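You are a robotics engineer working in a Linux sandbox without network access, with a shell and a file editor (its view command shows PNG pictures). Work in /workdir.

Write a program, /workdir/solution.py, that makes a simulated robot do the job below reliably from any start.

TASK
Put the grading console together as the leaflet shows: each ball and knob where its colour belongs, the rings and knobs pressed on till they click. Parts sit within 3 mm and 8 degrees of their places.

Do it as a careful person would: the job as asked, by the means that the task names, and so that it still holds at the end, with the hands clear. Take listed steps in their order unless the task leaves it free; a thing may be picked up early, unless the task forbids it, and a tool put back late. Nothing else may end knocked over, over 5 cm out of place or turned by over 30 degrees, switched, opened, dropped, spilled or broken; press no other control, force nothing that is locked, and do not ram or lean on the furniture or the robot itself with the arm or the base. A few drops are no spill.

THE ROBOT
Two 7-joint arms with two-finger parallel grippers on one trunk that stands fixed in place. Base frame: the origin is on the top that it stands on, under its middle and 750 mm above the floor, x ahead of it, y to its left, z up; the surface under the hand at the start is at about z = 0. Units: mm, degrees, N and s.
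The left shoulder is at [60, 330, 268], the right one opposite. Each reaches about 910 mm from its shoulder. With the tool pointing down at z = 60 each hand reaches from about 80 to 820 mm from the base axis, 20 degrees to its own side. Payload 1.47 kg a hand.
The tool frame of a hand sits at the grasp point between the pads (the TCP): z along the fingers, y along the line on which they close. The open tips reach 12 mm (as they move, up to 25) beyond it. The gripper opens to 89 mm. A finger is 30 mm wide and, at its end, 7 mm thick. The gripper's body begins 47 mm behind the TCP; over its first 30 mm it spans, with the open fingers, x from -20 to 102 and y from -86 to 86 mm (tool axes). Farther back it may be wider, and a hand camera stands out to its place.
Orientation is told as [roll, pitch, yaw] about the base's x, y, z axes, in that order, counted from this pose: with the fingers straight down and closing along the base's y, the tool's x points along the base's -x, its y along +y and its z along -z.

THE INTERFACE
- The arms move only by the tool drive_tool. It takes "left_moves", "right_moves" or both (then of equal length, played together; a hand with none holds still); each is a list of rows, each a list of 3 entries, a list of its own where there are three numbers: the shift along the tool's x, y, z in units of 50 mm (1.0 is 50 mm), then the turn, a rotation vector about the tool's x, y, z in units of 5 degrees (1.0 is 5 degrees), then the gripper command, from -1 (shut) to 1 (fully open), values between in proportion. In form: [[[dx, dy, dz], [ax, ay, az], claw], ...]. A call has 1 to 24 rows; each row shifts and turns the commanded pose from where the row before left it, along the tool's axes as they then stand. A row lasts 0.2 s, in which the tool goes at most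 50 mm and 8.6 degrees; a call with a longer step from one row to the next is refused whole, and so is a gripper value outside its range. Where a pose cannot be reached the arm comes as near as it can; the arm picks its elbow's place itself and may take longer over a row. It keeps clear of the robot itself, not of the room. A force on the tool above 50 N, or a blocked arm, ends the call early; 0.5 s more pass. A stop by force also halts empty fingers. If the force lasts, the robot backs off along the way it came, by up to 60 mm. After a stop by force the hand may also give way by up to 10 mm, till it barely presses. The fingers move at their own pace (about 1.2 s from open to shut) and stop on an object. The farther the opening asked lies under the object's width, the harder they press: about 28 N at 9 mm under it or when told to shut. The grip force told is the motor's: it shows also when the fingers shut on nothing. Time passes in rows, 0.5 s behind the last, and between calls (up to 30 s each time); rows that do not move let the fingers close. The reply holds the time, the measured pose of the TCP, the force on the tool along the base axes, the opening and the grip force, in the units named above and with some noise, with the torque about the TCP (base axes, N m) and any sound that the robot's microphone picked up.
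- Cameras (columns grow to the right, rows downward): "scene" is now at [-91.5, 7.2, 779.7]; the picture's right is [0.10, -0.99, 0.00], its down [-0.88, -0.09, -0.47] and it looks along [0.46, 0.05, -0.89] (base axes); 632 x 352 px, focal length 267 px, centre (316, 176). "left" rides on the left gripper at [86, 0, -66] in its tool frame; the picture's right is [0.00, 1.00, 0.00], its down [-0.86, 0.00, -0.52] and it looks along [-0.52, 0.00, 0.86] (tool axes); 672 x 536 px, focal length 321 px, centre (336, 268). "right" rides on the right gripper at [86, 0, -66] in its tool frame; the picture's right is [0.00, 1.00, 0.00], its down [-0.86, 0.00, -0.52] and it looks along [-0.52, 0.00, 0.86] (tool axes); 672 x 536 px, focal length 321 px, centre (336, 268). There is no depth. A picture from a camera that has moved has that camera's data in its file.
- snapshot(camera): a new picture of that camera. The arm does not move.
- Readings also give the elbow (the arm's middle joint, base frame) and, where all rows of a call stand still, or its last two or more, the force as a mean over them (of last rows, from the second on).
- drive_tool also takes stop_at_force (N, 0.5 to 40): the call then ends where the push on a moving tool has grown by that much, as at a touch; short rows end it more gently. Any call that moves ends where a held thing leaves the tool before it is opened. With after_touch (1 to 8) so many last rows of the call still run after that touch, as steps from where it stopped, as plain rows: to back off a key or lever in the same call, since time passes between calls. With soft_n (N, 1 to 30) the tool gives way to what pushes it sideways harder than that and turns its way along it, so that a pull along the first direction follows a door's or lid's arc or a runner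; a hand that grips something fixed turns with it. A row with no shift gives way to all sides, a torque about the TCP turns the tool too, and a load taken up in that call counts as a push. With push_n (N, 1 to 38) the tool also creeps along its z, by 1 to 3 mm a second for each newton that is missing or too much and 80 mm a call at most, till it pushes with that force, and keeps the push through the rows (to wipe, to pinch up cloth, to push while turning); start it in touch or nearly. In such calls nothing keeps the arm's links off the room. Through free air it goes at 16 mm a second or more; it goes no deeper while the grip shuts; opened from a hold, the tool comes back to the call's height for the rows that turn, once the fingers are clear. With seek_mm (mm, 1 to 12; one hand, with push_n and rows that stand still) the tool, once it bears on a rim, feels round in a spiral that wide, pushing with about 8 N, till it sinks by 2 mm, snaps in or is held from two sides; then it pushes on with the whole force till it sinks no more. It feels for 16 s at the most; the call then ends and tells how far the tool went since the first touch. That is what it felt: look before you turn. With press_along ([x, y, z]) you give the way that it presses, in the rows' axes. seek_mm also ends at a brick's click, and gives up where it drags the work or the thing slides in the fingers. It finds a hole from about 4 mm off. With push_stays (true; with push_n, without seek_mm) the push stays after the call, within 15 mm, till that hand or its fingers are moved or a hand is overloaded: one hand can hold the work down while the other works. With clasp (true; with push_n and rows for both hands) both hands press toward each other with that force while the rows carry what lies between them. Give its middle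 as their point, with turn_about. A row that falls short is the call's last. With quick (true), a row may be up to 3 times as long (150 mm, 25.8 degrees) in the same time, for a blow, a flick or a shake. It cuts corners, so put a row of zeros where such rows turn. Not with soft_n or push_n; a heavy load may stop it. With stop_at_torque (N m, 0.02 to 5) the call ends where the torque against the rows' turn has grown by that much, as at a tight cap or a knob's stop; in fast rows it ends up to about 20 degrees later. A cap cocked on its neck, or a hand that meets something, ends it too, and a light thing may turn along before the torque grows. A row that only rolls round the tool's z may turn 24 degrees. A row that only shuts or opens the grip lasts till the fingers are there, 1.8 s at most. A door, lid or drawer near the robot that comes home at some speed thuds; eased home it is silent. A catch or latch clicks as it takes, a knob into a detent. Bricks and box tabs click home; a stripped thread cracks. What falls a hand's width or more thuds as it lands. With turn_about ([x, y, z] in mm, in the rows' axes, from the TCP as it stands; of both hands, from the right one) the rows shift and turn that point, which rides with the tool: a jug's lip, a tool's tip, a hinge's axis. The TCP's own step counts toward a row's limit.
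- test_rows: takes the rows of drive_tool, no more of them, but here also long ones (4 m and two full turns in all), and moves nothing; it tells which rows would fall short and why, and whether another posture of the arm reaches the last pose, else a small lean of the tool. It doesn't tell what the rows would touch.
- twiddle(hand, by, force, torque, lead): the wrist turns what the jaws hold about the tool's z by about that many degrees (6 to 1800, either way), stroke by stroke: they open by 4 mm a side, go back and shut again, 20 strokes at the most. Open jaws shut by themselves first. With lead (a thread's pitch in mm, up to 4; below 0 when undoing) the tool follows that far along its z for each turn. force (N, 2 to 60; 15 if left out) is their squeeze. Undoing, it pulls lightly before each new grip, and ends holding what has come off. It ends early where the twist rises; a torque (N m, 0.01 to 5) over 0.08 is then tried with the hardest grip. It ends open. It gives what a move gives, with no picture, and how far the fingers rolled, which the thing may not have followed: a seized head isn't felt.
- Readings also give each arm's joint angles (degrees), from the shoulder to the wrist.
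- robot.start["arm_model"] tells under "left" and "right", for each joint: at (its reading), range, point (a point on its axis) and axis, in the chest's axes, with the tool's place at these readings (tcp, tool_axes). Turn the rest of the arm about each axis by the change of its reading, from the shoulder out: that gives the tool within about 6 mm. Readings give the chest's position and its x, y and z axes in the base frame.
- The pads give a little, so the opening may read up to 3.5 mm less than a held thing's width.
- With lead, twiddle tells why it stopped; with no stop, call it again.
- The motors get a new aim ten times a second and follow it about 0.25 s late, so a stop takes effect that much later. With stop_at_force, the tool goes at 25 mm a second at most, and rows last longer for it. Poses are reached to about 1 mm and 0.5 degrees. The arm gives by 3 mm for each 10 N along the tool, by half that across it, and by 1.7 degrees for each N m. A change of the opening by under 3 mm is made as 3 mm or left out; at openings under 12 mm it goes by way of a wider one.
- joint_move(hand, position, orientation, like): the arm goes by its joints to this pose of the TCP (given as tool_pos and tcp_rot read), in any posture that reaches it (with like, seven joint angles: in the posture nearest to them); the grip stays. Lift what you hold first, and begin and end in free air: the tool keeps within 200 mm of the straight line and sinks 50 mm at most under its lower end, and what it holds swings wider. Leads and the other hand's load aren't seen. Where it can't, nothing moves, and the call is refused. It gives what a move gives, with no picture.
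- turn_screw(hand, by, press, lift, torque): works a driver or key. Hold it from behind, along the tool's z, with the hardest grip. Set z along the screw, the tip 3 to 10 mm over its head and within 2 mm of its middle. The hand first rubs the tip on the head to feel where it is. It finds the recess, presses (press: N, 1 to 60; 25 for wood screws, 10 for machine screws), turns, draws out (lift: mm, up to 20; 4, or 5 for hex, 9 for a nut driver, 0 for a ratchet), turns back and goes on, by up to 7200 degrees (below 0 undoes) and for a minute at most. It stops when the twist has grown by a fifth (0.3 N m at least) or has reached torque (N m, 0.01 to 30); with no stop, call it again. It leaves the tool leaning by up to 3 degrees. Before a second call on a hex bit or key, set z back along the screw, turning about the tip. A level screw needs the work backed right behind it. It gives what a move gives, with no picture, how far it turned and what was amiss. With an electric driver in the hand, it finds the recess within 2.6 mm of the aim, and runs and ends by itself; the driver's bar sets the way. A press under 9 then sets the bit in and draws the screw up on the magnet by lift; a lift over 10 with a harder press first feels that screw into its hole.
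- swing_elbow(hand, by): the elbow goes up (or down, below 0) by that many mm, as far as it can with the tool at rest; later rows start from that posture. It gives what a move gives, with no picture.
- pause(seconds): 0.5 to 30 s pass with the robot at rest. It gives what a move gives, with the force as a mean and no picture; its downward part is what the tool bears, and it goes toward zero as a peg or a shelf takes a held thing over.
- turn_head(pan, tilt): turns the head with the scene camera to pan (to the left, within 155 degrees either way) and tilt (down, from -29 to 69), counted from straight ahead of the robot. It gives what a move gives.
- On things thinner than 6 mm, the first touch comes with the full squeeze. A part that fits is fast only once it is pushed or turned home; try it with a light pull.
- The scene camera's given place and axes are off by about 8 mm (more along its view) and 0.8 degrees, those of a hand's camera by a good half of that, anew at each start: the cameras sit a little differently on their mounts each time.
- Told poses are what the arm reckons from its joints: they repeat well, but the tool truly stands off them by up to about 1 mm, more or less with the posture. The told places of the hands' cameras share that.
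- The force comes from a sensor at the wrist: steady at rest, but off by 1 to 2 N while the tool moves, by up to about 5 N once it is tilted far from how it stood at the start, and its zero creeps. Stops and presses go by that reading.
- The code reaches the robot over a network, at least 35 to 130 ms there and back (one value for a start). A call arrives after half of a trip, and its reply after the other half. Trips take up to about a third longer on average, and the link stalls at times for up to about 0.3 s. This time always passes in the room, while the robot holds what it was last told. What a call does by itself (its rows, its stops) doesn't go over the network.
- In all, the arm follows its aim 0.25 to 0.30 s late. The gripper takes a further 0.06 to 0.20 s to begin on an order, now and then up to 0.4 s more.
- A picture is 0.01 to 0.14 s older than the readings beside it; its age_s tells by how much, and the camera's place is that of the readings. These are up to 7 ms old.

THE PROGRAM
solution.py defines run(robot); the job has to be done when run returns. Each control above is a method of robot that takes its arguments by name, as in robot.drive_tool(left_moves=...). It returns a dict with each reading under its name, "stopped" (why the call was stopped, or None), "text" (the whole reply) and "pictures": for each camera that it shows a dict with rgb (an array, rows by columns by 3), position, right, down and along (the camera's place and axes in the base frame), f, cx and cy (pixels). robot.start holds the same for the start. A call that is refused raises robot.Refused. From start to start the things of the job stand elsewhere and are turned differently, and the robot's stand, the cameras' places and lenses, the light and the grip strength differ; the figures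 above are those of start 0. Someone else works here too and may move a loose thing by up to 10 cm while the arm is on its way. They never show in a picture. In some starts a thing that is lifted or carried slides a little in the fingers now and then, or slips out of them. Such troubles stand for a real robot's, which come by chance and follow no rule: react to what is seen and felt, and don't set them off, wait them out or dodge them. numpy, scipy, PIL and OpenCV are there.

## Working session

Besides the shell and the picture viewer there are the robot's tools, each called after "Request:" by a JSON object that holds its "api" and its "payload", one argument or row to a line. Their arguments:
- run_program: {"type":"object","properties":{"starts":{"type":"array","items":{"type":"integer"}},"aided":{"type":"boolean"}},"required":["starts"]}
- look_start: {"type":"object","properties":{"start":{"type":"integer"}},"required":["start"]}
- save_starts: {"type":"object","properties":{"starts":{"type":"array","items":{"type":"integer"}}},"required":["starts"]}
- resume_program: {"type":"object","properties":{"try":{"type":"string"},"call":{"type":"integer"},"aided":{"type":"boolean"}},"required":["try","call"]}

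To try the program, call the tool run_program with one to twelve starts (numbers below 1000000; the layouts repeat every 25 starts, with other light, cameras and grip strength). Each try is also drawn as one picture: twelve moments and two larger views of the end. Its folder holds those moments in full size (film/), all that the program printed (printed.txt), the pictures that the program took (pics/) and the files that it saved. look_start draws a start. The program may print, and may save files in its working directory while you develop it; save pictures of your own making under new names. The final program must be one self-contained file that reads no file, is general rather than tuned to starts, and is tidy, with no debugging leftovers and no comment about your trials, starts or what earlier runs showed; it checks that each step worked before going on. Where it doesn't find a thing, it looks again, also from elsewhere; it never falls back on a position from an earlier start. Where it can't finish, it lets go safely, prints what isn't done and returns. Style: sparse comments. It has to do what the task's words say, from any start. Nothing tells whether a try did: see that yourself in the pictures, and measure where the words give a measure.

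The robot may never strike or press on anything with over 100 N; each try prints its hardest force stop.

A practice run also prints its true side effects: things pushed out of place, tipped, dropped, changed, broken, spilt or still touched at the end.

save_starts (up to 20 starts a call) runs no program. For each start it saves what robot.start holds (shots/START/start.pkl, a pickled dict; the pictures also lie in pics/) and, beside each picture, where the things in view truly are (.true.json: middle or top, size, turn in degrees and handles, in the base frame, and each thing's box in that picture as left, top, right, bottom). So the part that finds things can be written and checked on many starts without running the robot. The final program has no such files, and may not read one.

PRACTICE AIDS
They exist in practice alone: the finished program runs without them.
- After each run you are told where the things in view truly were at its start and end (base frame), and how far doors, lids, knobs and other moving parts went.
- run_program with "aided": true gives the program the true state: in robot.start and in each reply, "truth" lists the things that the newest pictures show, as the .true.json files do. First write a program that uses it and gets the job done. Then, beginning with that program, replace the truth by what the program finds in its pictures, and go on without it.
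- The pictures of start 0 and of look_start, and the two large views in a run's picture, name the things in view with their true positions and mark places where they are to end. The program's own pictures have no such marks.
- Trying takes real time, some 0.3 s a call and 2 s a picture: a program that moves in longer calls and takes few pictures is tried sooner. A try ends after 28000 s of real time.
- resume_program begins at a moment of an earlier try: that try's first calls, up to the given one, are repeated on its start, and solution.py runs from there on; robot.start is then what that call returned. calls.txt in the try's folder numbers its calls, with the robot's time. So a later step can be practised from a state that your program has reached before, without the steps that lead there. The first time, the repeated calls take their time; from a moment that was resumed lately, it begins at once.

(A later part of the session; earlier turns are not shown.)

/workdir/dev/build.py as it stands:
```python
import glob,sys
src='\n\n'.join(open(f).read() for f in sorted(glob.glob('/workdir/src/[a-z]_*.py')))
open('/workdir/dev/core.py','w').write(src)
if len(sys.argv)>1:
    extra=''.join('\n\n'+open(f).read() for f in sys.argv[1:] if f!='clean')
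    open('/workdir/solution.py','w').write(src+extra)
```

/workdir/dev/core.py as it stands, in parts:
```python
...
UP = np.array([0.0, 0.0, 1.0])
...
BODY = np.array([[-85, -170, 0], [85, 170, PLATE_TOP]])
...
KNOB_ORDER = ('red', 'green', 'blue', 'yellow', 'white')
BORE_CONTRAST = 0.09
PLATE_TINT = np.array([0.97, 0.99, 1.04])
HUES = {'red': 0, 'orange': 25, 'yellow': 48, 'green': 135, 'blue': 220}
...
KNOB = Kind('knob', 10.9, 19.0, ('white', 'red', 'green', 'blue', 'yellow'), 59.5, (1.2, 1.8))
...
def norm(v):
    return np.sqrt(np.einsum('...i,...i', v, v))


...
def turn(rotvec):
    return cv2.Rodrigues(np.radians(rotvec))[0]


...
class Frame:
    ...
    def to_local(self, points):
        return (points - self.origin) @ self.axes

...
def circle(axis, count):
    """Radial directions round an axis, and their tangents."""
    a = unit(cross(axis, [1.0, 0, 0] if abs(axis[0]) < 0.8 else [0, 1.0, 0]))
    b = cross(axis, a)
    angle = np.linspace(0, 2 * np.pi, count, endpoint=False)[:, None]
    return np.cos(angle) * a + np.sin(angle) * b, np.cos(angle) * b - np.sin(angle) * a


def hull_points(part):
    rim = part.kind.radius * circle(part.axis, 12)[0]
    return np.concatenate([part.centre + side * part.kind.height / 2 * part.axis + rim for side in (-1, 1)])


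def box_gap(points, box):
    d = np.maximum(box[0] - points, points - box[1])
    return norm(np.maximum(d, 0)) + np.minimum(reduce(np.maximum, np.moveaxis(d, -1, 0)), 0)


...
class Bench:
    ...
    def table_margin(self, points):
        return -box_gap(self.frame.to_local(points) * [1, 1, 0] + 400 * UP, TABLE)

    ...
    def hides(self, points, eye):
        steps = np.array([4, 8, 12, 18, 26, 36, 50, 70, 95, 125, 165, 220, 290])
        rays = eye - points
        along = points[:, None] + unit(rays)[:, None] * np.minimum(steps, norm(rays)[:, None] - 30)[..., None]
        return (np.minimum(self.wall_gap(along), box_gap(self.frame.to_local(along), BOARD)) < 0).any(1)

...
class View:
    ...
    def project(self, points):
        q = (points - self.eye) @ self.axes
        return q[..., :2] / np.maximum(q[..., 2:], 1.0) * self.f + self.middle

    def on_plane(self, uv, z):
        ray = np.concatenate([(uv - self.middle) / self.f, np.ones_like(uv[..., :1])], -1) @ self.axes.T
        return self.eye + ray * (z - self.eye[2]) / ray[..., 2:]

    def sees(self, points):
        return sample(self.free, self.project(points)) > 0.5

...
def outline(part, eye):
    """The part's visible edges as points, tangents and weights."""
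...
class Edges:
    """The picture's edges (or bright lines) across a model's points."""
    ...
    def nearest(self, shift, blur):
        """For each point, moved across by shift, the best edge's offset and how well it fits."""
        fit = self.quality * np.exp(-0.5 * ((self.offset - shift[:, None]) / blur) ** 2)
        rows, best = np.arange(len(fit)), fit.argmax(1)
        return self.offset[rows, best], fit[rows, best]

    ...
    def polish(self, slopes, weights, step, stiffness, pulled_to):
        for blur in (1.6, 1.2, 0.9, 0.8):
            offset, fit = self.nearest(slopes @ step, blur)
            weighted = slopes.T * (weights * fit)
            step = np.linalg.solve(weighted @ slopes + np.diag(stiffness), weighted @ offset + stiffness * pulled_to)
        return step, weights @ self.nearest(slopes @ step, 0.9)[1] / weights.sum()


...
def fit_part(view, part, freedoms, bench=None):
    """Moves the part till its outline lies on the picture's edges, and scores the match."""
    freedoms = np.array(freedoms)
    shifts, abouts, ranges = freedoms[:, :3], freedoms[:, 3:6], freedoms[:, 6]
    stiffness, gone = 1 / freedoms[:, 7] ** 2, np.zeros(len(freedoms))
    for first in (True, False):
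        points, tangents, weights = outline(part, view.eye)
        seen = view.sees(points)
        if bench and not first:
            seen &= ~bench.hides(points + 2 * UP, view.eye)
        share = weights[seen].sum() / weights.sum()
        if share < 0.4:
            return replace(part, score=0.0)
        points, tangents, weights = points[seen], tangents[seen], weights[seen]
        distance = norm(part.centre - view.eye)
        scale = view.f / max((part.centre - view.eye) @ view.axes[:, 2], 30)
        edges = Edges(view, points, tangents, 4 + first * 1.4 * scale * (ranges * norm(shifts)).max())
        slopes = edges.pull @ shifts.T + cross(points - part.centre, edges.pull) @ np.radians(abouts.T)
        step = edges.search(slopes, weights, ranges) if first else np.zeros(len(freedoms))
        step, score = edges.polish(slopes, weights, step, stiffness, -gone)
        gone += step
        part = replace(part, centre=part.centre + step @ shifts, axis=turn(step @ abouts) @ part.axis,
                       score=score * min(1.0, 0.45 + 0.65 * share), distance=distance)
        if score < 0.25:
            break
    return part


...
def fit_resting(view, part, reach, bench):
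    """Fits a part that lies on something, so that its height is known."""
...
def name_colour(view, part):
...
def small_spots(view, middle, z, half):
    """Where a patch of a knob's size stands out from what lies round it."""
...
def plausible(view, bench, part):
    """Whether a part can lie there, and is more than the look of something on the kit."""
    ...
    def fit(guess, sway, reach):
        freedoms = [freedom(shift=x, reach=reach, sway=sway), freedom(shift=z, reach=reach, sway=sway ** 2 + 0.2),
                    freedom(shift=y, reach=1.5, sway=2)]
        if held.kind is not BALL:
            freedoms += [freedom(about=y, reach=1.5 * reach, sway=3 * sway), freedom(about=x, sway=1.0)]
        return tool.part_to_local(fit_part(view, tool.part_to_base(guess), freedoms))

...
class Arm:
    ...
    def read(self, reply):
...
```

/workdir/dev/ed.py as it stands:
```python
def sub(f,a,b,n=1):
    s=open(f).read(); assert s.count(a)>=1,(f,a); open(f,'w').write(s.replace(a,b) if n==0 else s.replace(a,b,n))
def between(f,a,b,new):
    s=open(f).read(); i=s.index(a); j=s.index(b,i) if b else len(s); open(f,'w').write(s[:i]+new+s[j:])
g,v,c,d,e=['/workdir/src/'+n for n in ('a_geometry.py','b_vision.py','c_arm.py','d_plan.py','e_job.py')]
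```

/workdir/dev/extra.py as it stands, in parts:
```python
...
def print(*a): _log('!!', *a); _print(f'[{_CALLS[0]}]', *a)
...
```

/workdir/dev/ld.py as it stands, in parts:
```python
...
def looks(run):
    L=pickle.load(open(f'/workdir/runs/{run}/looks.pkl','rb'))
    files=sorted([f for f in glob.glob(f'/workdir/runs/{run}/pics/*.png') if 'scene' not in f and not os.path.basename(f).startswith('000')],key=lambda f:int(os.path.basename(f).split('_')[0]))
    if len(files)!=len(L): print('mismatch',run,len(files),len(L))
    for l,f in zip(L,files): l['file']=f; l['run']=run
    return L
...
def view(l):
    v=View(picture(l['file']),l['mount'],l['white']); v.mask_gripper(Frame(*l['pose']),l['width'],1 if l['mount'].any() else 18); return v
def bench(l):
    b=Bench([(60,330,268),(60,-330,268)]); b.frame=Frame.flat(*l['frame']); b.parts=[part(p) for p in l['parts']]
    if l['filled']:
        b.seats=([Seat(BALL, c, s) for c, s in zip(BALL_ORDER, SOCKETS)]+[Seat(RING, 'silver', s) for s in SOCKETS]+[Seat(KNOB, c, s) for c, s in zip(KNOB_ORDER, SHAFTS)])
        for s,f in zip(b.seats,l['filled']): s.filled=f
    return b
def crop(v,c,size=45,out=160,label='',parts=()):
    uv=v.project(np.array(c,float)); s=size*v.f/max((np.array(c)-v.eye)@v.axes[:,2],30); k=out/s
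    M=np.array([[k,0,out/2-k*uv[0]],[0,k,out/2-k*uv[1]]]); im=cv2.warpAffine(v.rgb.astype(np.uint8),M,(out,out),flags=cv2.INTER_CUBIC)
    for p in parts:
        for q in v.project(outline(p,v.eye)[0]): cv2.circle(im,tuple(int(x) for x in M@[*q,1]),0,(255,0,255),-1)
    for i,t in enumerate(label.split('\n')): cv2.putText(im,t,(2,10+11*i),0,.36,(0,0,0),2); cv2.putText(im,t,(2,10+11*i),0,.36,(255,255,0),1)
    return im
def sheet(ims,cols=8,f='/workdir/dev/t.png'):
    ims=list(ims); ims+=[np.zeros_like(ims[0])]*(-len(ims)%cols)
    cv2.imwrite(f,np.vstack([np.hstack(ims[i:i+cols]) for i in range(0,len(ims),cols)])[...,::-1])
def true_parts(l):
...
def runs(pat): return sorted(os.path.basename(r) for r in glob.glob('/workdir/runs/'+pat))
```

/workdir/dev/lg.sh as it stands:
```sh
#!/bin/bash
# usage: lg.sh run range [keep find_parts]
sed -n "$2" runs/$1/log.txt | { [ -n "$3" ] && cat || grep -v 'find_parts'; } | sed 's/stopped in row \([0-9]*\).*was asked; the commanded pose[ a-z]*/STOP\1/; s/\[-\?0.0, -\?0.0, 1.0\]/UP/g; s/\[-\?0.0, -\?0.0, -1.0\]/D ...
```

```bash
cd /workdir; cp -r src bak/src_1600; cat > dev/p.py <<'E'
exec(open('/workdir/dev/ed.py').read())
sub(v,"        return step, weights @ self.nearest(slopes @ step, 0.9)[1] / weights.sum()","        return step, self.nearest(slopes @ step, 0.9)[1]")
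sub(v,"""        step, score = edges.polish(slopes, weights, step, stiffness, -gone)
        gone += step
        part = replace""","""        step, fits = edges.polish(slopes, weights, step, stiffness, -gone)
        score, top = np.average(fits, weights=weights), (points - part.centre)[:, 2] > 0.47 * part.kind.height
        if part.kind is KNOB and not part.lying:
            # A standing knob's side may be as dark as its shadow, so its top counts by itself too.
            score = max(score, TOPW * fits[top].sum() / 32)
        gone += step
        part = replace""")
sub(v,"""        step, score = edges.polish(slopes, weights, step, stiffness, -gone)
        gone += step
        frame = Frame(frame.origin + step[:3], turn(step[3] * UP) @ frame.axes)""","""        step, fits = edges.polish(slopes, weights, step, stiffness, -gone)
        gone += step
        frame, score = Frame(frame.origin + step[:3], turn(step[3] * UP) @ frame.axes), fits.mean()""")
sub(g,"BORE_CONTRAST = 0.09","BORE_CONTRAST = 0.09\nTOPW = 0.72")
E
python3 dev/p.py; python3 dev/build.py; cat > dev/t1.py <<'E'
exec(open('/workdir/dev/ld.py').read())
from multiprocessing import Pool
def one(l):
    v=view(l); b=bench(l); out=[]
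    T=true_parts(l)
    for old in b.parts:
        h=hull_points(old)
        if v.sees(h).mean()<.7 or norm(old.centre-v.eye)>330 or b.hides(old.centre[None]+8*UP,v.eye)[0]: continue
        s=[]
        for w in (0,1.):
            core.TOPW=w; q=fit_resting(v,old,4,b); s.append(q.score)
        real=any(p.kind is old.kind and norm((p.centre-old.centre)[:2])<6 and p.colour==old.colour and p.lying==old.lying for p in T)
        ever=any(p.kind is old.kind and norm((p.centre-old.centre)[:2])<12 for p in T)
        ok=q.score>0 and plausible(v,b,q) and name_colour(v,q)==old.colour
        out.append((l['run'],l['call'],old.kind.name+'-lying'*int(old.lying),old.colour,real,ever,bool(ok),*s,norm(old.centre-v.eye),old.score))
    return out
L=[l for r in runs('011_*') for l in looks(r) if l['why'] in ('get_ready','line_up','find') and l['mount'].any() and not l['held']]
with Pool(2) as P: R=sum(P.map(one,L,4),[])
pickle.dump(R,open('/workdir/dev/re.pkl','wb'))
import collections
G=collections.defaultdict(list)
for r in R: G[r[2],r[3] if r[3] in('white','grey') else '',r[4],r[5]].append(r)
for k in sorted(G):
    a=np.array([r[6:9] for r in G[k]],float)
    print(k,len(a),'ok',a[:,0].mean().round(2),'full',np.percentile(a[:,1],[0,5,20,50,90,100]).round(2),'top',np.percentile(a[:,2],[0,5,20,50,90,100]).round(2))
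for r in R:
    if not r[4] and r[6] and r[8]>.3: print(r[:7],np.round(r[7:],2))
E
python3 dev/t1.py
```

```text
('ball', '', True, True) 46 ok 1.0 full [0.54 0.59 0.65 0.72 0.9  0.94] top [0.54 0.59 0.65 0.72 0.9  0.94]
('ball', 'grey', True, True) 19 ok 1.0 full [0.52 0.54 0.61 0.68 0.81 0.88] top [0.52 0.54 0.61 0.68 0.81 0.88]
('knob', '', False, False) 4 ok 0.0 full [0.04 0.04 0.04 0.04 0.06 0.07] top [0.05 0.05 0.06 0.08 0.11 0.12]
('knob', '', True, True) 169 ok 1.0 full [0.56 0.62 0.7  0.76 0.82 0.86] top [0.56 0.62 0.7  0.76 0.82 0.86]
('knob', 'white', True, True) 47 ok 1.0 full [0.41 0.5  0.64 0.68 0.77 0.81] top [0.44 0.56 0.65 0.69 0.77 0.81]
('knob-lying', '', False, False) 1 ok 0.0 full [0.28 0.28 0.28 0.28 0.28 0.28] top [0.28 0.28 0.28 0.28 0.28 0.28]
('knob-lying', '', False, True) 1 ok 1.0 full [0.19 0.19 0.19 0.19 0.19 0.19] top [0.19 0.19 0.19 0.19 0.19 0.19]
('knob-lying', '', True, True) 16 ok 1.0 full [0.57 0.6  0.64 0.68 0.76 0.79] top [0.57 0.6  0.64 0.68 0.76 0.79]
('knob-lying', 'white', True, True) 18 ok 1.0 full [0.63 0.64 0.7  0.74 0.81 0.85] top [0.63 0.64 0.7  0.74 0.81 0.85]
('ring', '', False, False) 2 ok 1.0 full [0.02 0.02 0.03 0.04 0.06 0.06] top [0.02 0.02 0.03 0.04 0.06 0.06]
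('ring', '', True, True) 100 ok 1.0 full [0.2  0.62 0.66 0.71 0.75 0.82] top [0.2  0.62 0.66 0.71 0.75 0.82]
```

```bash
cd /workdir; cat > dev/t1.py <<'E'
exec(open('/workdir/dev/ld.py').read())
L={l['call']:l for l in looks('011_start221')}; ims=[]
for c in (18,221,257,307):
    l=L[c]; v=view(l); b=bench(l); p=[p for p in true_parts(l) if p.kind is KNOB and p.colour=='white'][0]; p.centre[2]=20.5
    q=fit_resting(v,p,3,b); P,T,W=outline(q,v.eye); top=(P-q.centre)[:,2]>9
    E=Edges(v,P[top],T[top],4); off,fit=E.nearest(np.zeros(top.sum()),2.)
    print(c,'grain',v.grain,'score',q.score,'\n',(off*np.sign(((v.project(P[top])-v.project(q.centre+9.5*UP))*E.normal).sum(1))).round(1)[::2],'\n',fit.round(2)[::2])
    im=crop(v,p.centre,40,320,str(c))
    ims+=[im,crop(v,p.centre,40,320,str(c),[q])]
sheet(ims,4)
E
python3 dev/t1.py
```

```text
18 grain 6.3913956 score 0.4451463939993965 
 [ 2.5  1.7 -0.2 -0.2 -0.4 -0.3 -0.4  0.2  0.8  1.3  1.   0.2  0.2  0.3
  0.6  2.4] 
 [0.38 0.1  0.84 0.93 0.95 0.96 0.87 0.9  0.15 0.77 0.12 0.95 0.93 0.94
 0.86 0.07]
221 grain 6.372972 score 0.5047536922589829 
 [-0.4 -0.3 -0.3  0.1  0.4  0.6  0.4  1.   1.3  0.5  0.  -0.   0.1  1.1
  1.3 -0.5] 
 [0.94 0.97 0.95 0.97 0.96 0.88 0.94 0.52 0.75 0.91 0.97 0.94 0.35 0.79
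 0.1  0.92]
257 grain 6.37442 score 0.49513436916739195 
 [ 2.4 -0.1  0.3  0.3  0.2  0.4 -0.1 -0.1  1.2  1.  -0.1  2.7 -0.3 -0.1
  3.4  3.2] 
 [0.37 0.66 0.89 0.95 0.95 0.93 0.96 0.89 0.77 0.51 0.62 0.35 0.7  0.9
 0.11 0.21]
307 grain 5.967309 score 0.4974915537748885 
 [ 0.7  0.4  0.2 -0.3 -0.4 -0.9 -1.2  2.5  1.5  0.8  0.5 -0.2  0.3  0.2
  0.3  0.4] 
 [0.75 0.85 0.44 0.83 0.8  0.83 0.73 0.42 0.71 0.68 0.75 0.95 0.8  0.85
 0.94 0.85]
```

View /workdir/dev/t.png

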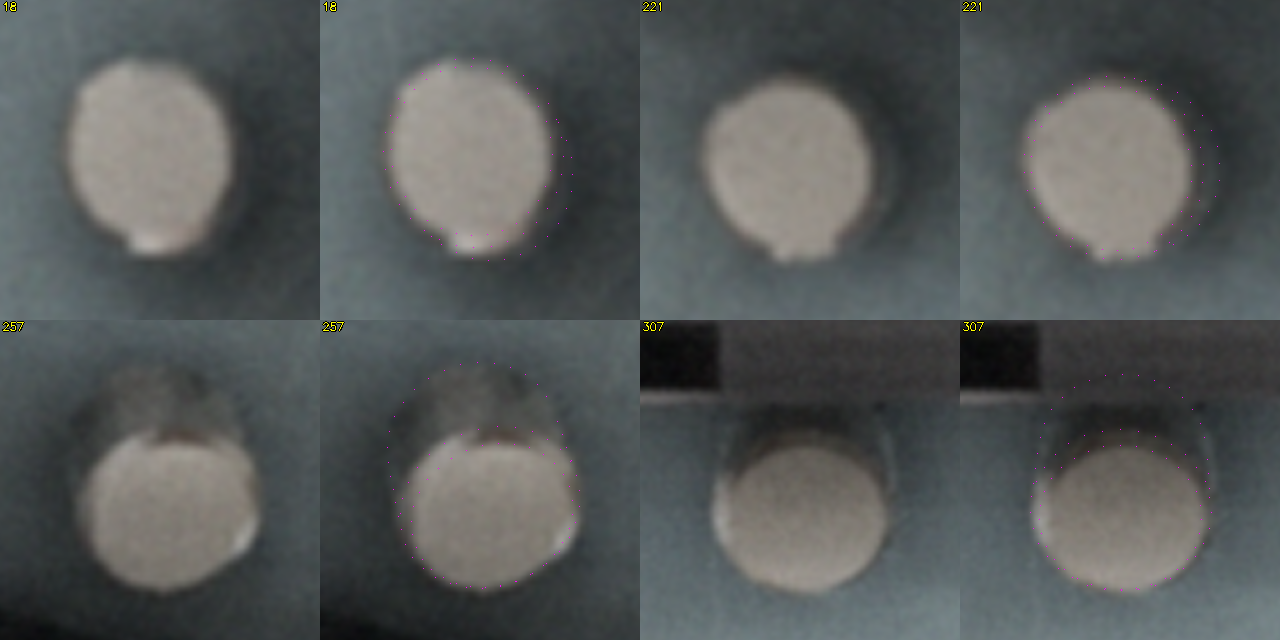

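```bash
cd /workdir; cat > dev/t1.py <<'E'
exec(open('/workdir/dev/ld.py').read())
L={l['call']:l for l in looks('011_start221')}; ims=[]
for c in (18,221):
    l=L[c]; v=view(l); b=bench(l)
    ahead, half = v.on_plane(v.middle - [0, 60], 0.0), min(330, int(1.1 * v.eye[2]))
    S=small_spots(v,ahead,16,half); off=box_gap(b.frame.to_local(S) * [1, 1, 0] + UP, BODY)
    S=S[(off>0)&(b.table_margin(S)>0)&~b.hides(S+8*UP,v.eye)]
    im=v.rgb.astype(np.uint8).copy()
    for i,q in enumerate(v.project(S)): cv2.circle(im,tuple(q.astype(int)),3,(255,0,255),-1); cv2.putText(im,str(i),tuple(q.astype(int)+4),0,.5,(255,255,0),1)
    ims.append(im); print(len(S))
sheet(ims,2)
E
python3 dev/t1.py
```

```text
11
4
```

View /workdir/dev/t.png

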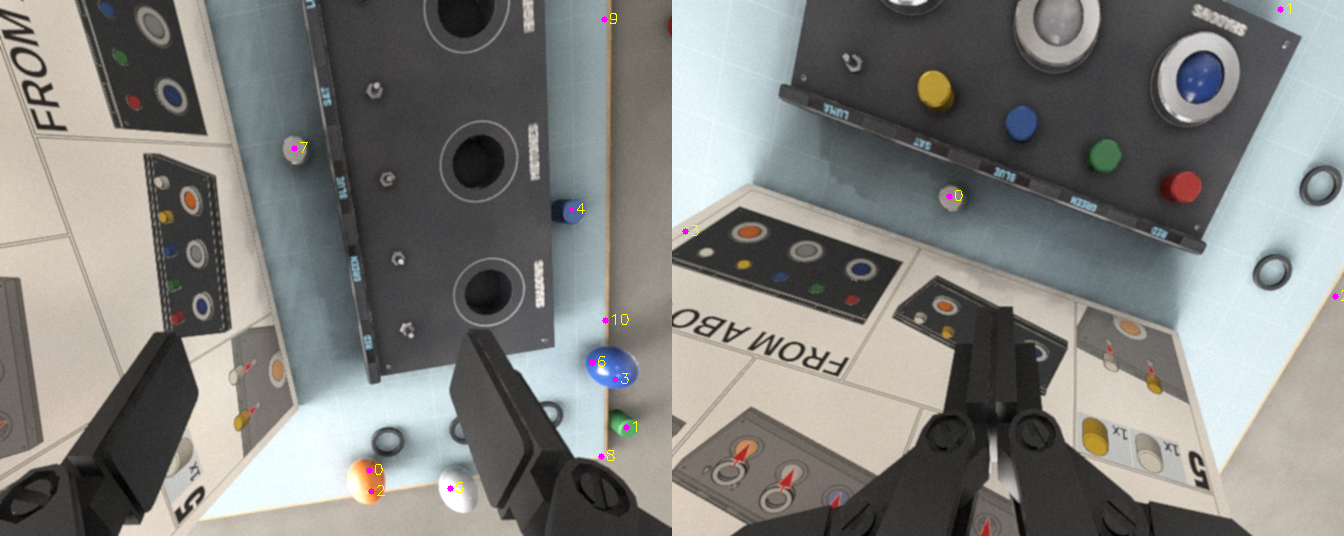

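```bash
cd /workdir; for r in runs/011_*; do echo $r; grep -v '^calls' $r/printed.txt | cut -c1-260 | grep -v 'not where it was' | head -8; done; grep -n 'met something' runs/011_*/log.txt
```

```text
runs/011_start200
[97] silver ring at y = 0 on the console: joint_move was refused: it found no way there; nothing moved
[110] silver ring at y = 0 on the console: joint_move was refused: it found no way there; nothing moved
[116] silver ring at y = 0 on the console: the hand met something on its way down
[278] The console is put together.
runs/011_start202
[174] red knob at y = 128 on the console: it slipped out of the fingers
[346] The console is put together.
runs/011_start205
[210] blue knob at y = 0 on the console: the fingers did not close on it
[274] The console is put together.
runs/011_start207
[262] The console is put together.
runs/011_start208
[146] red knob at y = 128 on the console: the fingers did not close on it
[250] The console is put together.
runs/011_start210
[86] silver ring at y = 108 on the console: it slipped out of the fingers
[155] red knob at y = 128 on the console: it slipped out of the fingers
[245] white knob at y = -128 on the console: it slipped out of the fingers
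[274] The console is put together.
runs/011_start211
[86] silver ring at y = 108 on the console: the fingers did not close on it
[271] The console is put together.
runs/011_start214
[67] orange ball at y = -108 on the console: the hand met something on its way down
[247] The console is put together.
runs/011_start216
[124] silver ring at y = -108 on the console: there is no room to grasp it
[130] silver ring at y = -108 on the console: there is no room to grasp it
[130] silver ring at y = -108 on the console: joint_move was refused: it found no way there; nothing moved
[136] silver ring at y = -108 on the console: there is no room to grasp it
[263] The console is put together.
runs/011_start218
[204] blue knob at y = 0 on the console: the fingers did not close on it
[308] The console is put together.
runs/011_start219
[98] silver ring at y = 0 on the console: joint_move was refused: it found no way there; nothing moved
[119] silver ring at y = -108 on the console: joint_move was refused: it found no way there; nothing moved
ABORTED
runs/011_start221
[270] white knob at y = -128 on the console: it is nowhere to be seen
[367] white knob at y = -128 on the console: it is nowhere to be seen
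[478] white knob at y = -128 on the console: it is nowhere to be seen
[479] Not done: white knob at y = -128 on the console
runs/011_start200/log.txt:186:!! silver ring at y = 0 on the console: the hand met something on its way down
runs/011_start214/log.txt:112:!! orange ball at y = -108 on the console: the hand met something on its way down
```

```bash
cd /workdir; dev/lg.sh 011_start200 '145,205p' "" 200; echo; dev/lg.sh 011_start214 '100,124p' "" 200
```

```text
 90 t167.3 drive r  [330.1,87.9,71.1] [0.3,-0.1,0] F [0.1,-0.1,0.1] w 69.3   
 91 t168.5 drive r  [330.2,87.8,112.3] [0.4,-0.2,-0.1] F [0.2,-0.1,-0.3] w 69.3   
  PLAN secure right cost 0.2 [330.3,88.8,83.1] [57,12,0,119,0,48,-123] 44  ring [0,0,29.3] DN s0.00
 92 t169.4 drive r  [330,88.7,125.9] [-0.1,-0.2,-0.1] F [-0.3,-0.1,-0.2] w 69.3   
 93 LOOK secure
    fit_seated [-0.7,0.2,0.6] silver ring [329.6,89,54.4] [0.01,0,1] s0.75
 94 t170.9 drive r  [329.7,88.8,126.2] [-0.1,-0.2,0] F [0.2,-0.4,0.1] w 44.6   
 95 t171.9 drive r  [329.8,89.3,87.4] [-0.3,0.1,-0.1] F [0.1,0.1,0.7] w 44.6   
 96 t176.1 drive r f24 [330.3,90.9,82.1] [-0.1,0.2,0.1] F [0.1,-0.1,1.6] w 43.9  STOP18
 97 t177.1 drive r  [329.4,89,115.8] [-0.1,0.2,0.1] F [0.1,0.2,0] w 43.9   
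==== silver ring at y = 0 on the console
  PLAN line_up right cost 7.3 [273,-323.9,34.7] [-49,-74,55,170,53,80,154] 74.0 silver ring [4,0,18.2] DN s0.52
!! silver ring at y = 0 on the console: joint_move was refused: it found no way there; nothing moved
  PLAN line_up right cost 22.3 [176.8,-284.5,28.3] [11,-37,0,167,6,79,9] 74.0 silver ring [11,0,20] [-0.5,0,-0.87] s0.73
 98 t186.6 joint r  [176.6,-284.6,120.6] [0.1,-29.8,179.8] F [0.2,-0.2,0.1] w 43.9 [10,-37,1,167,6,79,8]  
 99 t188.0 drive r  [176.8,-284.5,120.6] [0.1,-29.8,179.9] F [0.2,0,0.4] w 73.9   
 100 LOOK line_up
 101 t190.7 drive r  [177.7,-283.2,82.1] [0.2,-26.8,179.9] F [0.4,0.1,0.3] w 73.9   
 102 t193.7 drive r f6 [178.1,-283.4,38.1] [-0.4,-26.9,-179.9] F [-0.2,0,0.2] w 73.9   
 103 t195.1 drive r  [178,-283.4,38.1] [-0.4,-26.9,-179.9] F [-0.3,-0.1,0.6] w 57.8   
 104 t196.7 drive r  [177.4,-283.9,129] [-0.4,-26.9,-179.9] F [-0.3,0.3,-0.2] w 57.8   
  PLAN set_down right cost 9.3 [357,-421.5,32.8] [-26,6,0,129,11,80,14] 72.0 silver ring [11.6,0,21.4] [-0.67,-0,-0.74] s0.66
 105 t198.5 joint r  [357.5,-421.8,125] [-0.1,-35.9,135.1] F [-0.1,-0.2,-0.5] w 57.8 [-21,6,-4,128,12,80,13]  
 106 LOOK check_grip
    fit_held silver ring [11.6,0,21.4] [-0.67,-0,-0.74] s0.66 -> silver ring [9.8,-0.8,24.8] [-0.66,-0.01,-0.76] s0.67 0.7s
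 107 t201.4 drive r  [355.8,-420.9,58.7] [0.1,-35.9,135] F [0,-0.1,-0.1] w 57.8   
 108 t204.7 drive r f4 [356.9,-421.2,32.7] [-0.2,-36.4,135.2] F [-0.7,0.3,0.5] w 57.8   
 109 t205.7 drive r  [357,-421.4,32.7] [-0.1,-36.3,135.1] F [0,0.3,0.4] w 72.3   
 110 t207.3 drive r  [356.7,-421.4,115.7] [-0.1,-36.1,135.1] F [0,0.1,0.2] w 72.3   
  PLAN line_up right cost 13.0 [272.6,-324.9,34.7] [-49,-74,55,170,53,80,-11] 74.0 silver ring [-4,0,18.2] DN s0.52
!! silver ring at y = 0 on the console: joint_move was refused: it found no way there; nothing moved
  PLAN line_up left cost 15.3 [269.1,-322.9,34.7] [72,51,0,59,-0,69,42] 74.0 silver ring [0,0,18.2] DN s0.52
 111 t210.2 joint r  [254,-545.8,308] [0,0.1,104] F [0,-0.1,0.1] w 72.3 [-47,-37,-1,137,-0,81,28]  
 112 t214.2 joint l  [268.4,-322.8,115.9] [0,-0.1,149.9] F [-0.1,0,0] w 51.2 [71,51,2,59,-1,70,43]  
 113 t215.7 drive l  [269.2,-323.1,116.2] [0.1,-0.1,149.8] F [0.4,0.1,0.3] w 73.9   
 114 LOOK line_up
 115 t218.9 drive l  [270.2,-323.9,79.5] [0.1,0,150.4] F [0,0,0.6] w 73.9   
 116 t222.2 drive l f6 [269.9,-323.5,39.7] [-0.3,0.4,149.9] F [-0.3,0.9,1.6] w 74.2  STOP12
!! silver ring at y = 0 on the console: the hand met something on its way down
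 117 t223.6 drive l  [270.6,-323.6,109.6] [-0.1,0.3,149.8] F [-0.1,0,-0.6] w 73.9   
  PLAN line_up left cost 17.3 [270,-323.7,34.7] [72,52,0,59,-0,70,72] 74.0 silver ring [0,0,18.2] DN s0.71
 118 t225.3 joint l  [269.7,-323.3,115.8] [0,0.1,-179.9] F [-0.2,0.1,-0.3] w 73.9 [72,52,0,59,-0,70,72]  
 119 LOOK line_up
  PLAN line_up right cost 6.3 [332.7,-294.7,34.7] [7,-30,0,164,-0,45,67] 74.0 silver ring [0,0,18.2] DN s0.68
 120 t230.5 joint l  [253.8,545.4,308] [-0.2,-0.2,-59.6] F [0.1,0,0.2] w 73.9 [-48,-37,-0,136,-0,81,73]  
 121 t232.3 joint r  [333.1,-295,115.7] [0.4,0.2,119.9] F [0.2,-0.2,0] w 72.3 [6,-29,2,164,1,45,67]  
 122 t233.1 drive r  [333.1,-295,115.6] [0.2,0.1,119.9] F [0,0.1,0.1] w 72.3   
 123 LOOK line_up
 124 t236.4 drive r  [332.6,-294.7,80] [-0.1,-0.3,119.9] F [0.4,0.2,0.4] w 72.3   
 125 t239.4 drive r f6 [332.3,-293.8,34.4] [0.1,0.1,120.4] F [0.3,0.2,0.1] w 72.3   
 126 t240.9 drive r  [332.2,-293.8,34.4] [0.1,0.1,120.4] F [-0.2,0,0.3] w 58.4   
 127 t242.5 drive r  [332.4,-294,116.2] [0.2,0.1,120.4] F [-0.1,0.1,-0.5] w 58.4   
  PLAN deliver right cost 4.6 [331.1,-19.2,71.7] [49,-1,0,138,0,43,-131] 69.0 silver ring [0.9,0,17.9] DN s0.72
 128 t247.2 joint r  [331.2,-18.9,114.8] [0,0.1,-0.3] F [0.3,0.1,0] w 58.4 [46,-1,3,138,0,43,-131]  
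 129 LOOK check_grip
    fit_held silver ring [0.9,0,17.9] DN s0.72 -> silver ring [0.9,1,18.1] DN s0.75

  PLAN secure left cost 0.0 [280.7,29.6,87.9] [54,-13,0,143,-0,49,-126] 51  ball [0,0,42.9] DN s0.00
 61 t112.3 joint l  [281,30.1,155.1] [-0.1,-0.1,0] F [-0.1,-0.3,-0.3] w 51.2 [52,-13,2,144,0,49,-127]  
 62 LOOK secure
    fit_seated [1.3,-0.3,-1.1] grey ball [282,29.3,43.9] UP s0.71
==== orange ball at y = -108 on the console
  PLAN line_up left cost 15.5 [168.6,306.4,53.5] [21,-42,0,168,-4,85,-7] 56.0 orange ball [8,0,21.4] [-0.5,0,-0.87] s0.89
 63 t115.9 joint l  [168.1,306.3,134.7] [0,-30,150.1] F [-0.2,-0.1,0] w 51.2 [21,-43,1,168,-4,85,-7]  
 64 t116.9 drive l  [168.1,306.2,134.6] [0,-30,150] F [-0.1,-0.1,0] w 56.4   
 65 LOOK line_up
 66 t120.0 drive l  [168.9,308.2,101.9] [0,-30.1,150.1] F [0.1,0,0.3] w 56.4   
 67 t121.0 drive l f6 [168.9,307.7,100.5] [0,-30,150] F [0,0.2,0.2] w 56.4   
!! orange ball at y = -108 on the console: the hand met something on its way down
 68 t121.8 drive l  [168.7,307.8,119.1] [0,-29.9,150] F [-0.6,-0.1,0.1] w 56.4   
  PLAN line_up left cost 20.9 [169.7,309.4,53.5] [5,-42,0,167,3,84,4] 56.0 orange ball [8,0,21.4] [-0.5,0,-0.87] s0.77
 69 t123.3 joint l  [169.6,309.5,134.5] [-0.1,-29.9,-179.6] F [-0.2,0,0.1] w 56.4 [5,-42,0,167,3,84,4]  
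 70 LOOK line_up
 71 t126.5 drive l  [168.5,308.7,98.3] [-0.1,-30.1,179.6] F [-0.2,0,0.2] w 56.4   
 72 t129.6 drive l f6 [169.4,308.4,53.7] [0.4,-30.2,179.9] F [-0.1,-0.1,0.2] w 56.4   
 73 t131.0 drive l  [169.6,308.4,53.8] [0.4,-30.1,179.9] F [-0.1,-0.1,0.2] w 40.0   
 74 t132.6 drive l  [168.5,308.5,142.3] [0.4,-30.2,179.9] F [-0.2,-0.1,-0.8] w 40.0   
  PLAN deliver left cost 4.0 [288.3,-78.4,73.3] [61,7,0,126,-0,48,-119] 51.0 orange ball [7.6,-0,22] DN s0.81
 75 t135.8 joint l  [287.9,-78.1,134] [0,-0.2,0.1] F [-0.3,-0.2,-0.6] w 40.0 [53,7,8,126,-2,48,-118]  
 76 LOOK check_grip
```

```bash
cd /workdir; n=$(grep -n 'ring at y = -108' runs/011_start216/log.txt | head -1 | cut -d: -f1); dev/lg.sh 011_start216 "$n,$((n+48))p" "" 190; echo; grep -n -B3 'was refused' runs/011_start219/log.txt | cut -c1-200
```

```text
==== silver ring at y = -108 on the console
  PLAN line_up right cost 24.0 [113.4,-244.2,36.1] [135,-75,-55,167,-39,109,54] 74.0 silver ring [13,0,20.6] [-0.5,0,-0.87] s0.77
 119 t222.2 joint r  [113.2,-243.8,127.5] [13.9,-26.5,-111.6] F [0,0.2,-0.6] w 43.6 [132,-72,-53,168,-38,107,52]  
 120 t223.7 drive r  [113.2,-243.9,127.4] [13.9,-26.5,-111.6] F [-0.2,0.3,-0.6] w 73.6   
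 121 LOOK line_up
  PLAN look_at right cost 3.9 [174.3,-265.6,122.3] [12,-59,0,176,10,78,-151] 0.0 
 122 t228.5 joint r  [112.8,-243.8,247.2] [13.9,-26.5,-111.3] F [-0.4,-0.2,-0.5] w 73.6 [82,-54,-1,154,-9,108,9]  
 123 t232.5 joint r  [174.4,-265.7,122.5] [0,18.1,-20.3] F [0.3,0.2,-0.2] w 73.6 [12,-59,0,176,10,78,-151]  
 124 LOOK line_up
!! silver ring at y = -108 on the console: there is no room to grasp it
  PLAN line_up right cost 29.0 [112.2,-243.9,35.2] [136,-74,-55,167,-39,109,55] 74.0 silver ring [13,0,20.6] [-0.5,0,-0.87] s0.73
 125 t239.5 joint r  [112.2,-244.3,247.6] [15.1,-26.8,-112.1] F [0.1,0.2,-0.7] w 73.6 [81,-54,1,154,-9,109,9]  
 126 t241.5 joint r  [112.3,-243.8,126.7] [15.1,-27.1,-112.3] F [0.2,0,-0.6] w 73.6 [138,-77,-57,167,-40,111,58]  
 127 LOOK line_up
  PLAN look_at right cost 4.2 [86,-191.8,122.4] [93,-53,0,174,-8,76,156] 0.0 
 128 t245.2 joint r  [112.5,-243.9,151.8] [15.2,-27.2,-112.4] F [0.1,0,-0.5] w 73.6 [81,-50,0,168,-9,91,12]  
 129 t248.9 joint r  [86.4,-192.3,122.2] [-0.1,18.1,120.1] F [0,0.2,-0.3] w 73.6 [89,-53,4,174,-6,75,153]  
 130 LOOK line_up
!! silver ring at y = -108 on the console: there is no room to grasp it
  PLAN line_up right cost 24.0 [111.7,-243.3,35.2] [127,-78,-55,168,-38,107,61] 74.0 silver ring [13,0,20.6] [-0.5,0,-0.87] s0.72
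!! silver ring at y = -108 on the console: joint_move was refused: it found no way there; nothing moved
  PLAN line_up right cost 50.0 [111.7,-243.3,35.2] [127,-78,-55,168,-38,107,61] 74.0 silver ring [13,0,20.6] [-0.5,0,-0.87] s0.72
 131 t255.4 joint r  [111.3,-243.2,152.4] [12.4,-24.2,-125.6] F [0.1,0.2,-0.7] w 73.6 [70,-53,2,169,-4,90,15]  
 132 t257.4 joint r  [111.7,-243.4,127.1] [12.4,-24.2,-125.7] F [0.1,0.1,-0.5] w 73.6 [125,-75,-54,168,-37,105,59]  
 133 LOOK line_up
  PLAN look_at right cost 6.2 [147.2,-191.1,122.5] [30,-46,30,167,18,74,161] 0.0 
 134 t261.2 joint r  [111.1,-243.6,152.3] [12.4,-24.2,-125.6] F [0.1,0.1,-0.4] w 73.6 [70,-53,2,169,-4,90,14]  
 135 t264.9 joint r  [147.1,-191,122.6] [0.1,17.9,60.1] F [0,0,-0.5] w 73.6 [29,-47,32,167,20,75,159]  
 136 LOOK line_up
!! silver ring at y = -108 on the console: there is no room to grasp it
  PLAN line_up right cost 55.6 [112.4,-243.3,35.2] [136,-74,-55,167,-39,109,56] 74.0 silver ring [13,0,20.6] [-0.5,0,-0.87] s0.70
 137 t271.5 joint r  [112.5,-243.2,153] [15.1,-26.5,-112.2] F [0.2,0,-1] w 73.6 [81,-51,1,168,-9,91,12]  
 138 t273.4 joint r  [112.6,-243,127.1] [15.3,-26.7,-112.2] F [0.1,0.1,-0.8] w 73.6 [138,-77,-57,167,-40,111,58]  
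 139 LOOK line_up
 140 t276.3 drive r  [112.1,-245.9,79.3] [12.8,-26.1,-111.2] F [0.2,-0.5,-0.8] w 73.6   
 141 t279.3 drive r f6 [111.3,-244.6,34.5] [12.6,-25.8,-110.7] F [0.1,0.2,-0.6] w 73.6   
 142 t280.8 drive r  [111.2,-244.5,34.5] [12.5,-25.8,-110.7] F [0,-0.1,0.3] w 58.0   
 143 t282.5 drive r  [110.8,-244.7,126] [12.5,-25.8,-110.7] F [0.1,0.1,-1.1] w 56.4   
  PLAN deliver right cost 4.0 [277.1,-128.5,77.3] [53,-36,0,173,-47,33,-89] 69.0 silver ring [11,0,20.8] [-0.5,-0,-0.87] s0.82
 144 t286.2 joint r  [277.2,-128.2,120.7] [0,-29.8,-0.3] F [-0.5,0.1,-0.7] w 56.4 [53,-36,0,174,-47,33,-89]  
 145 LOOK check_grip
    fit_held silver ring [11,0,20.8] [-0.5,-0,-0.87] s0.82 -> silver ring [13.7,-1,22.4] [-0.5,-0,-0.87] s0.79 0.1s

155-==== silver ring at y = 0 on the console
156-  PLAN line_up right cost 13.7 [206.1, -359.6, 36.6] [-111.0, -82.0, 55.0, 168.0, 54.0, 121.0, 151.0] 74.0 silver ring [-8.0, 0.0, 20.0] [0.26, 0.0, -0.97] s0.64
157- 98 t186.9 joint r  [328.2, 89.8, 141.6] [-0.2, 0.1, 0.2] F [0.3, -0.2, -0.5] w 43.6 [53.0, 11.0, 5.0, 118.0, -1.0, 51.0, -122.0]  
158:!! silver ring at y = 0 on the console: joint_move was refused: it found no way there; nothing moved
--
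186- 119 t222.7 drive r  [328.5, -19.2, 116.3] [-0.1, -0.1, 0.2] F [0.3, -0.2, -0.6] w 43.9   
187-==== silver ring at y = -108 on the console
188-  PLAN line_up right cost 21.2 [206.1, -359.6, 36.6] [-111.0, -82.0, 55.0, 168.0, 54.0, 121.0, -29.0] 74.0 silver ring [8.0, 0.0, 20.0] [-0.26, 0.0, -0.97] s0.64
189:!! silver ring at y = -108 on the console: joint_move was refused: it found no way there; nothing moved
```

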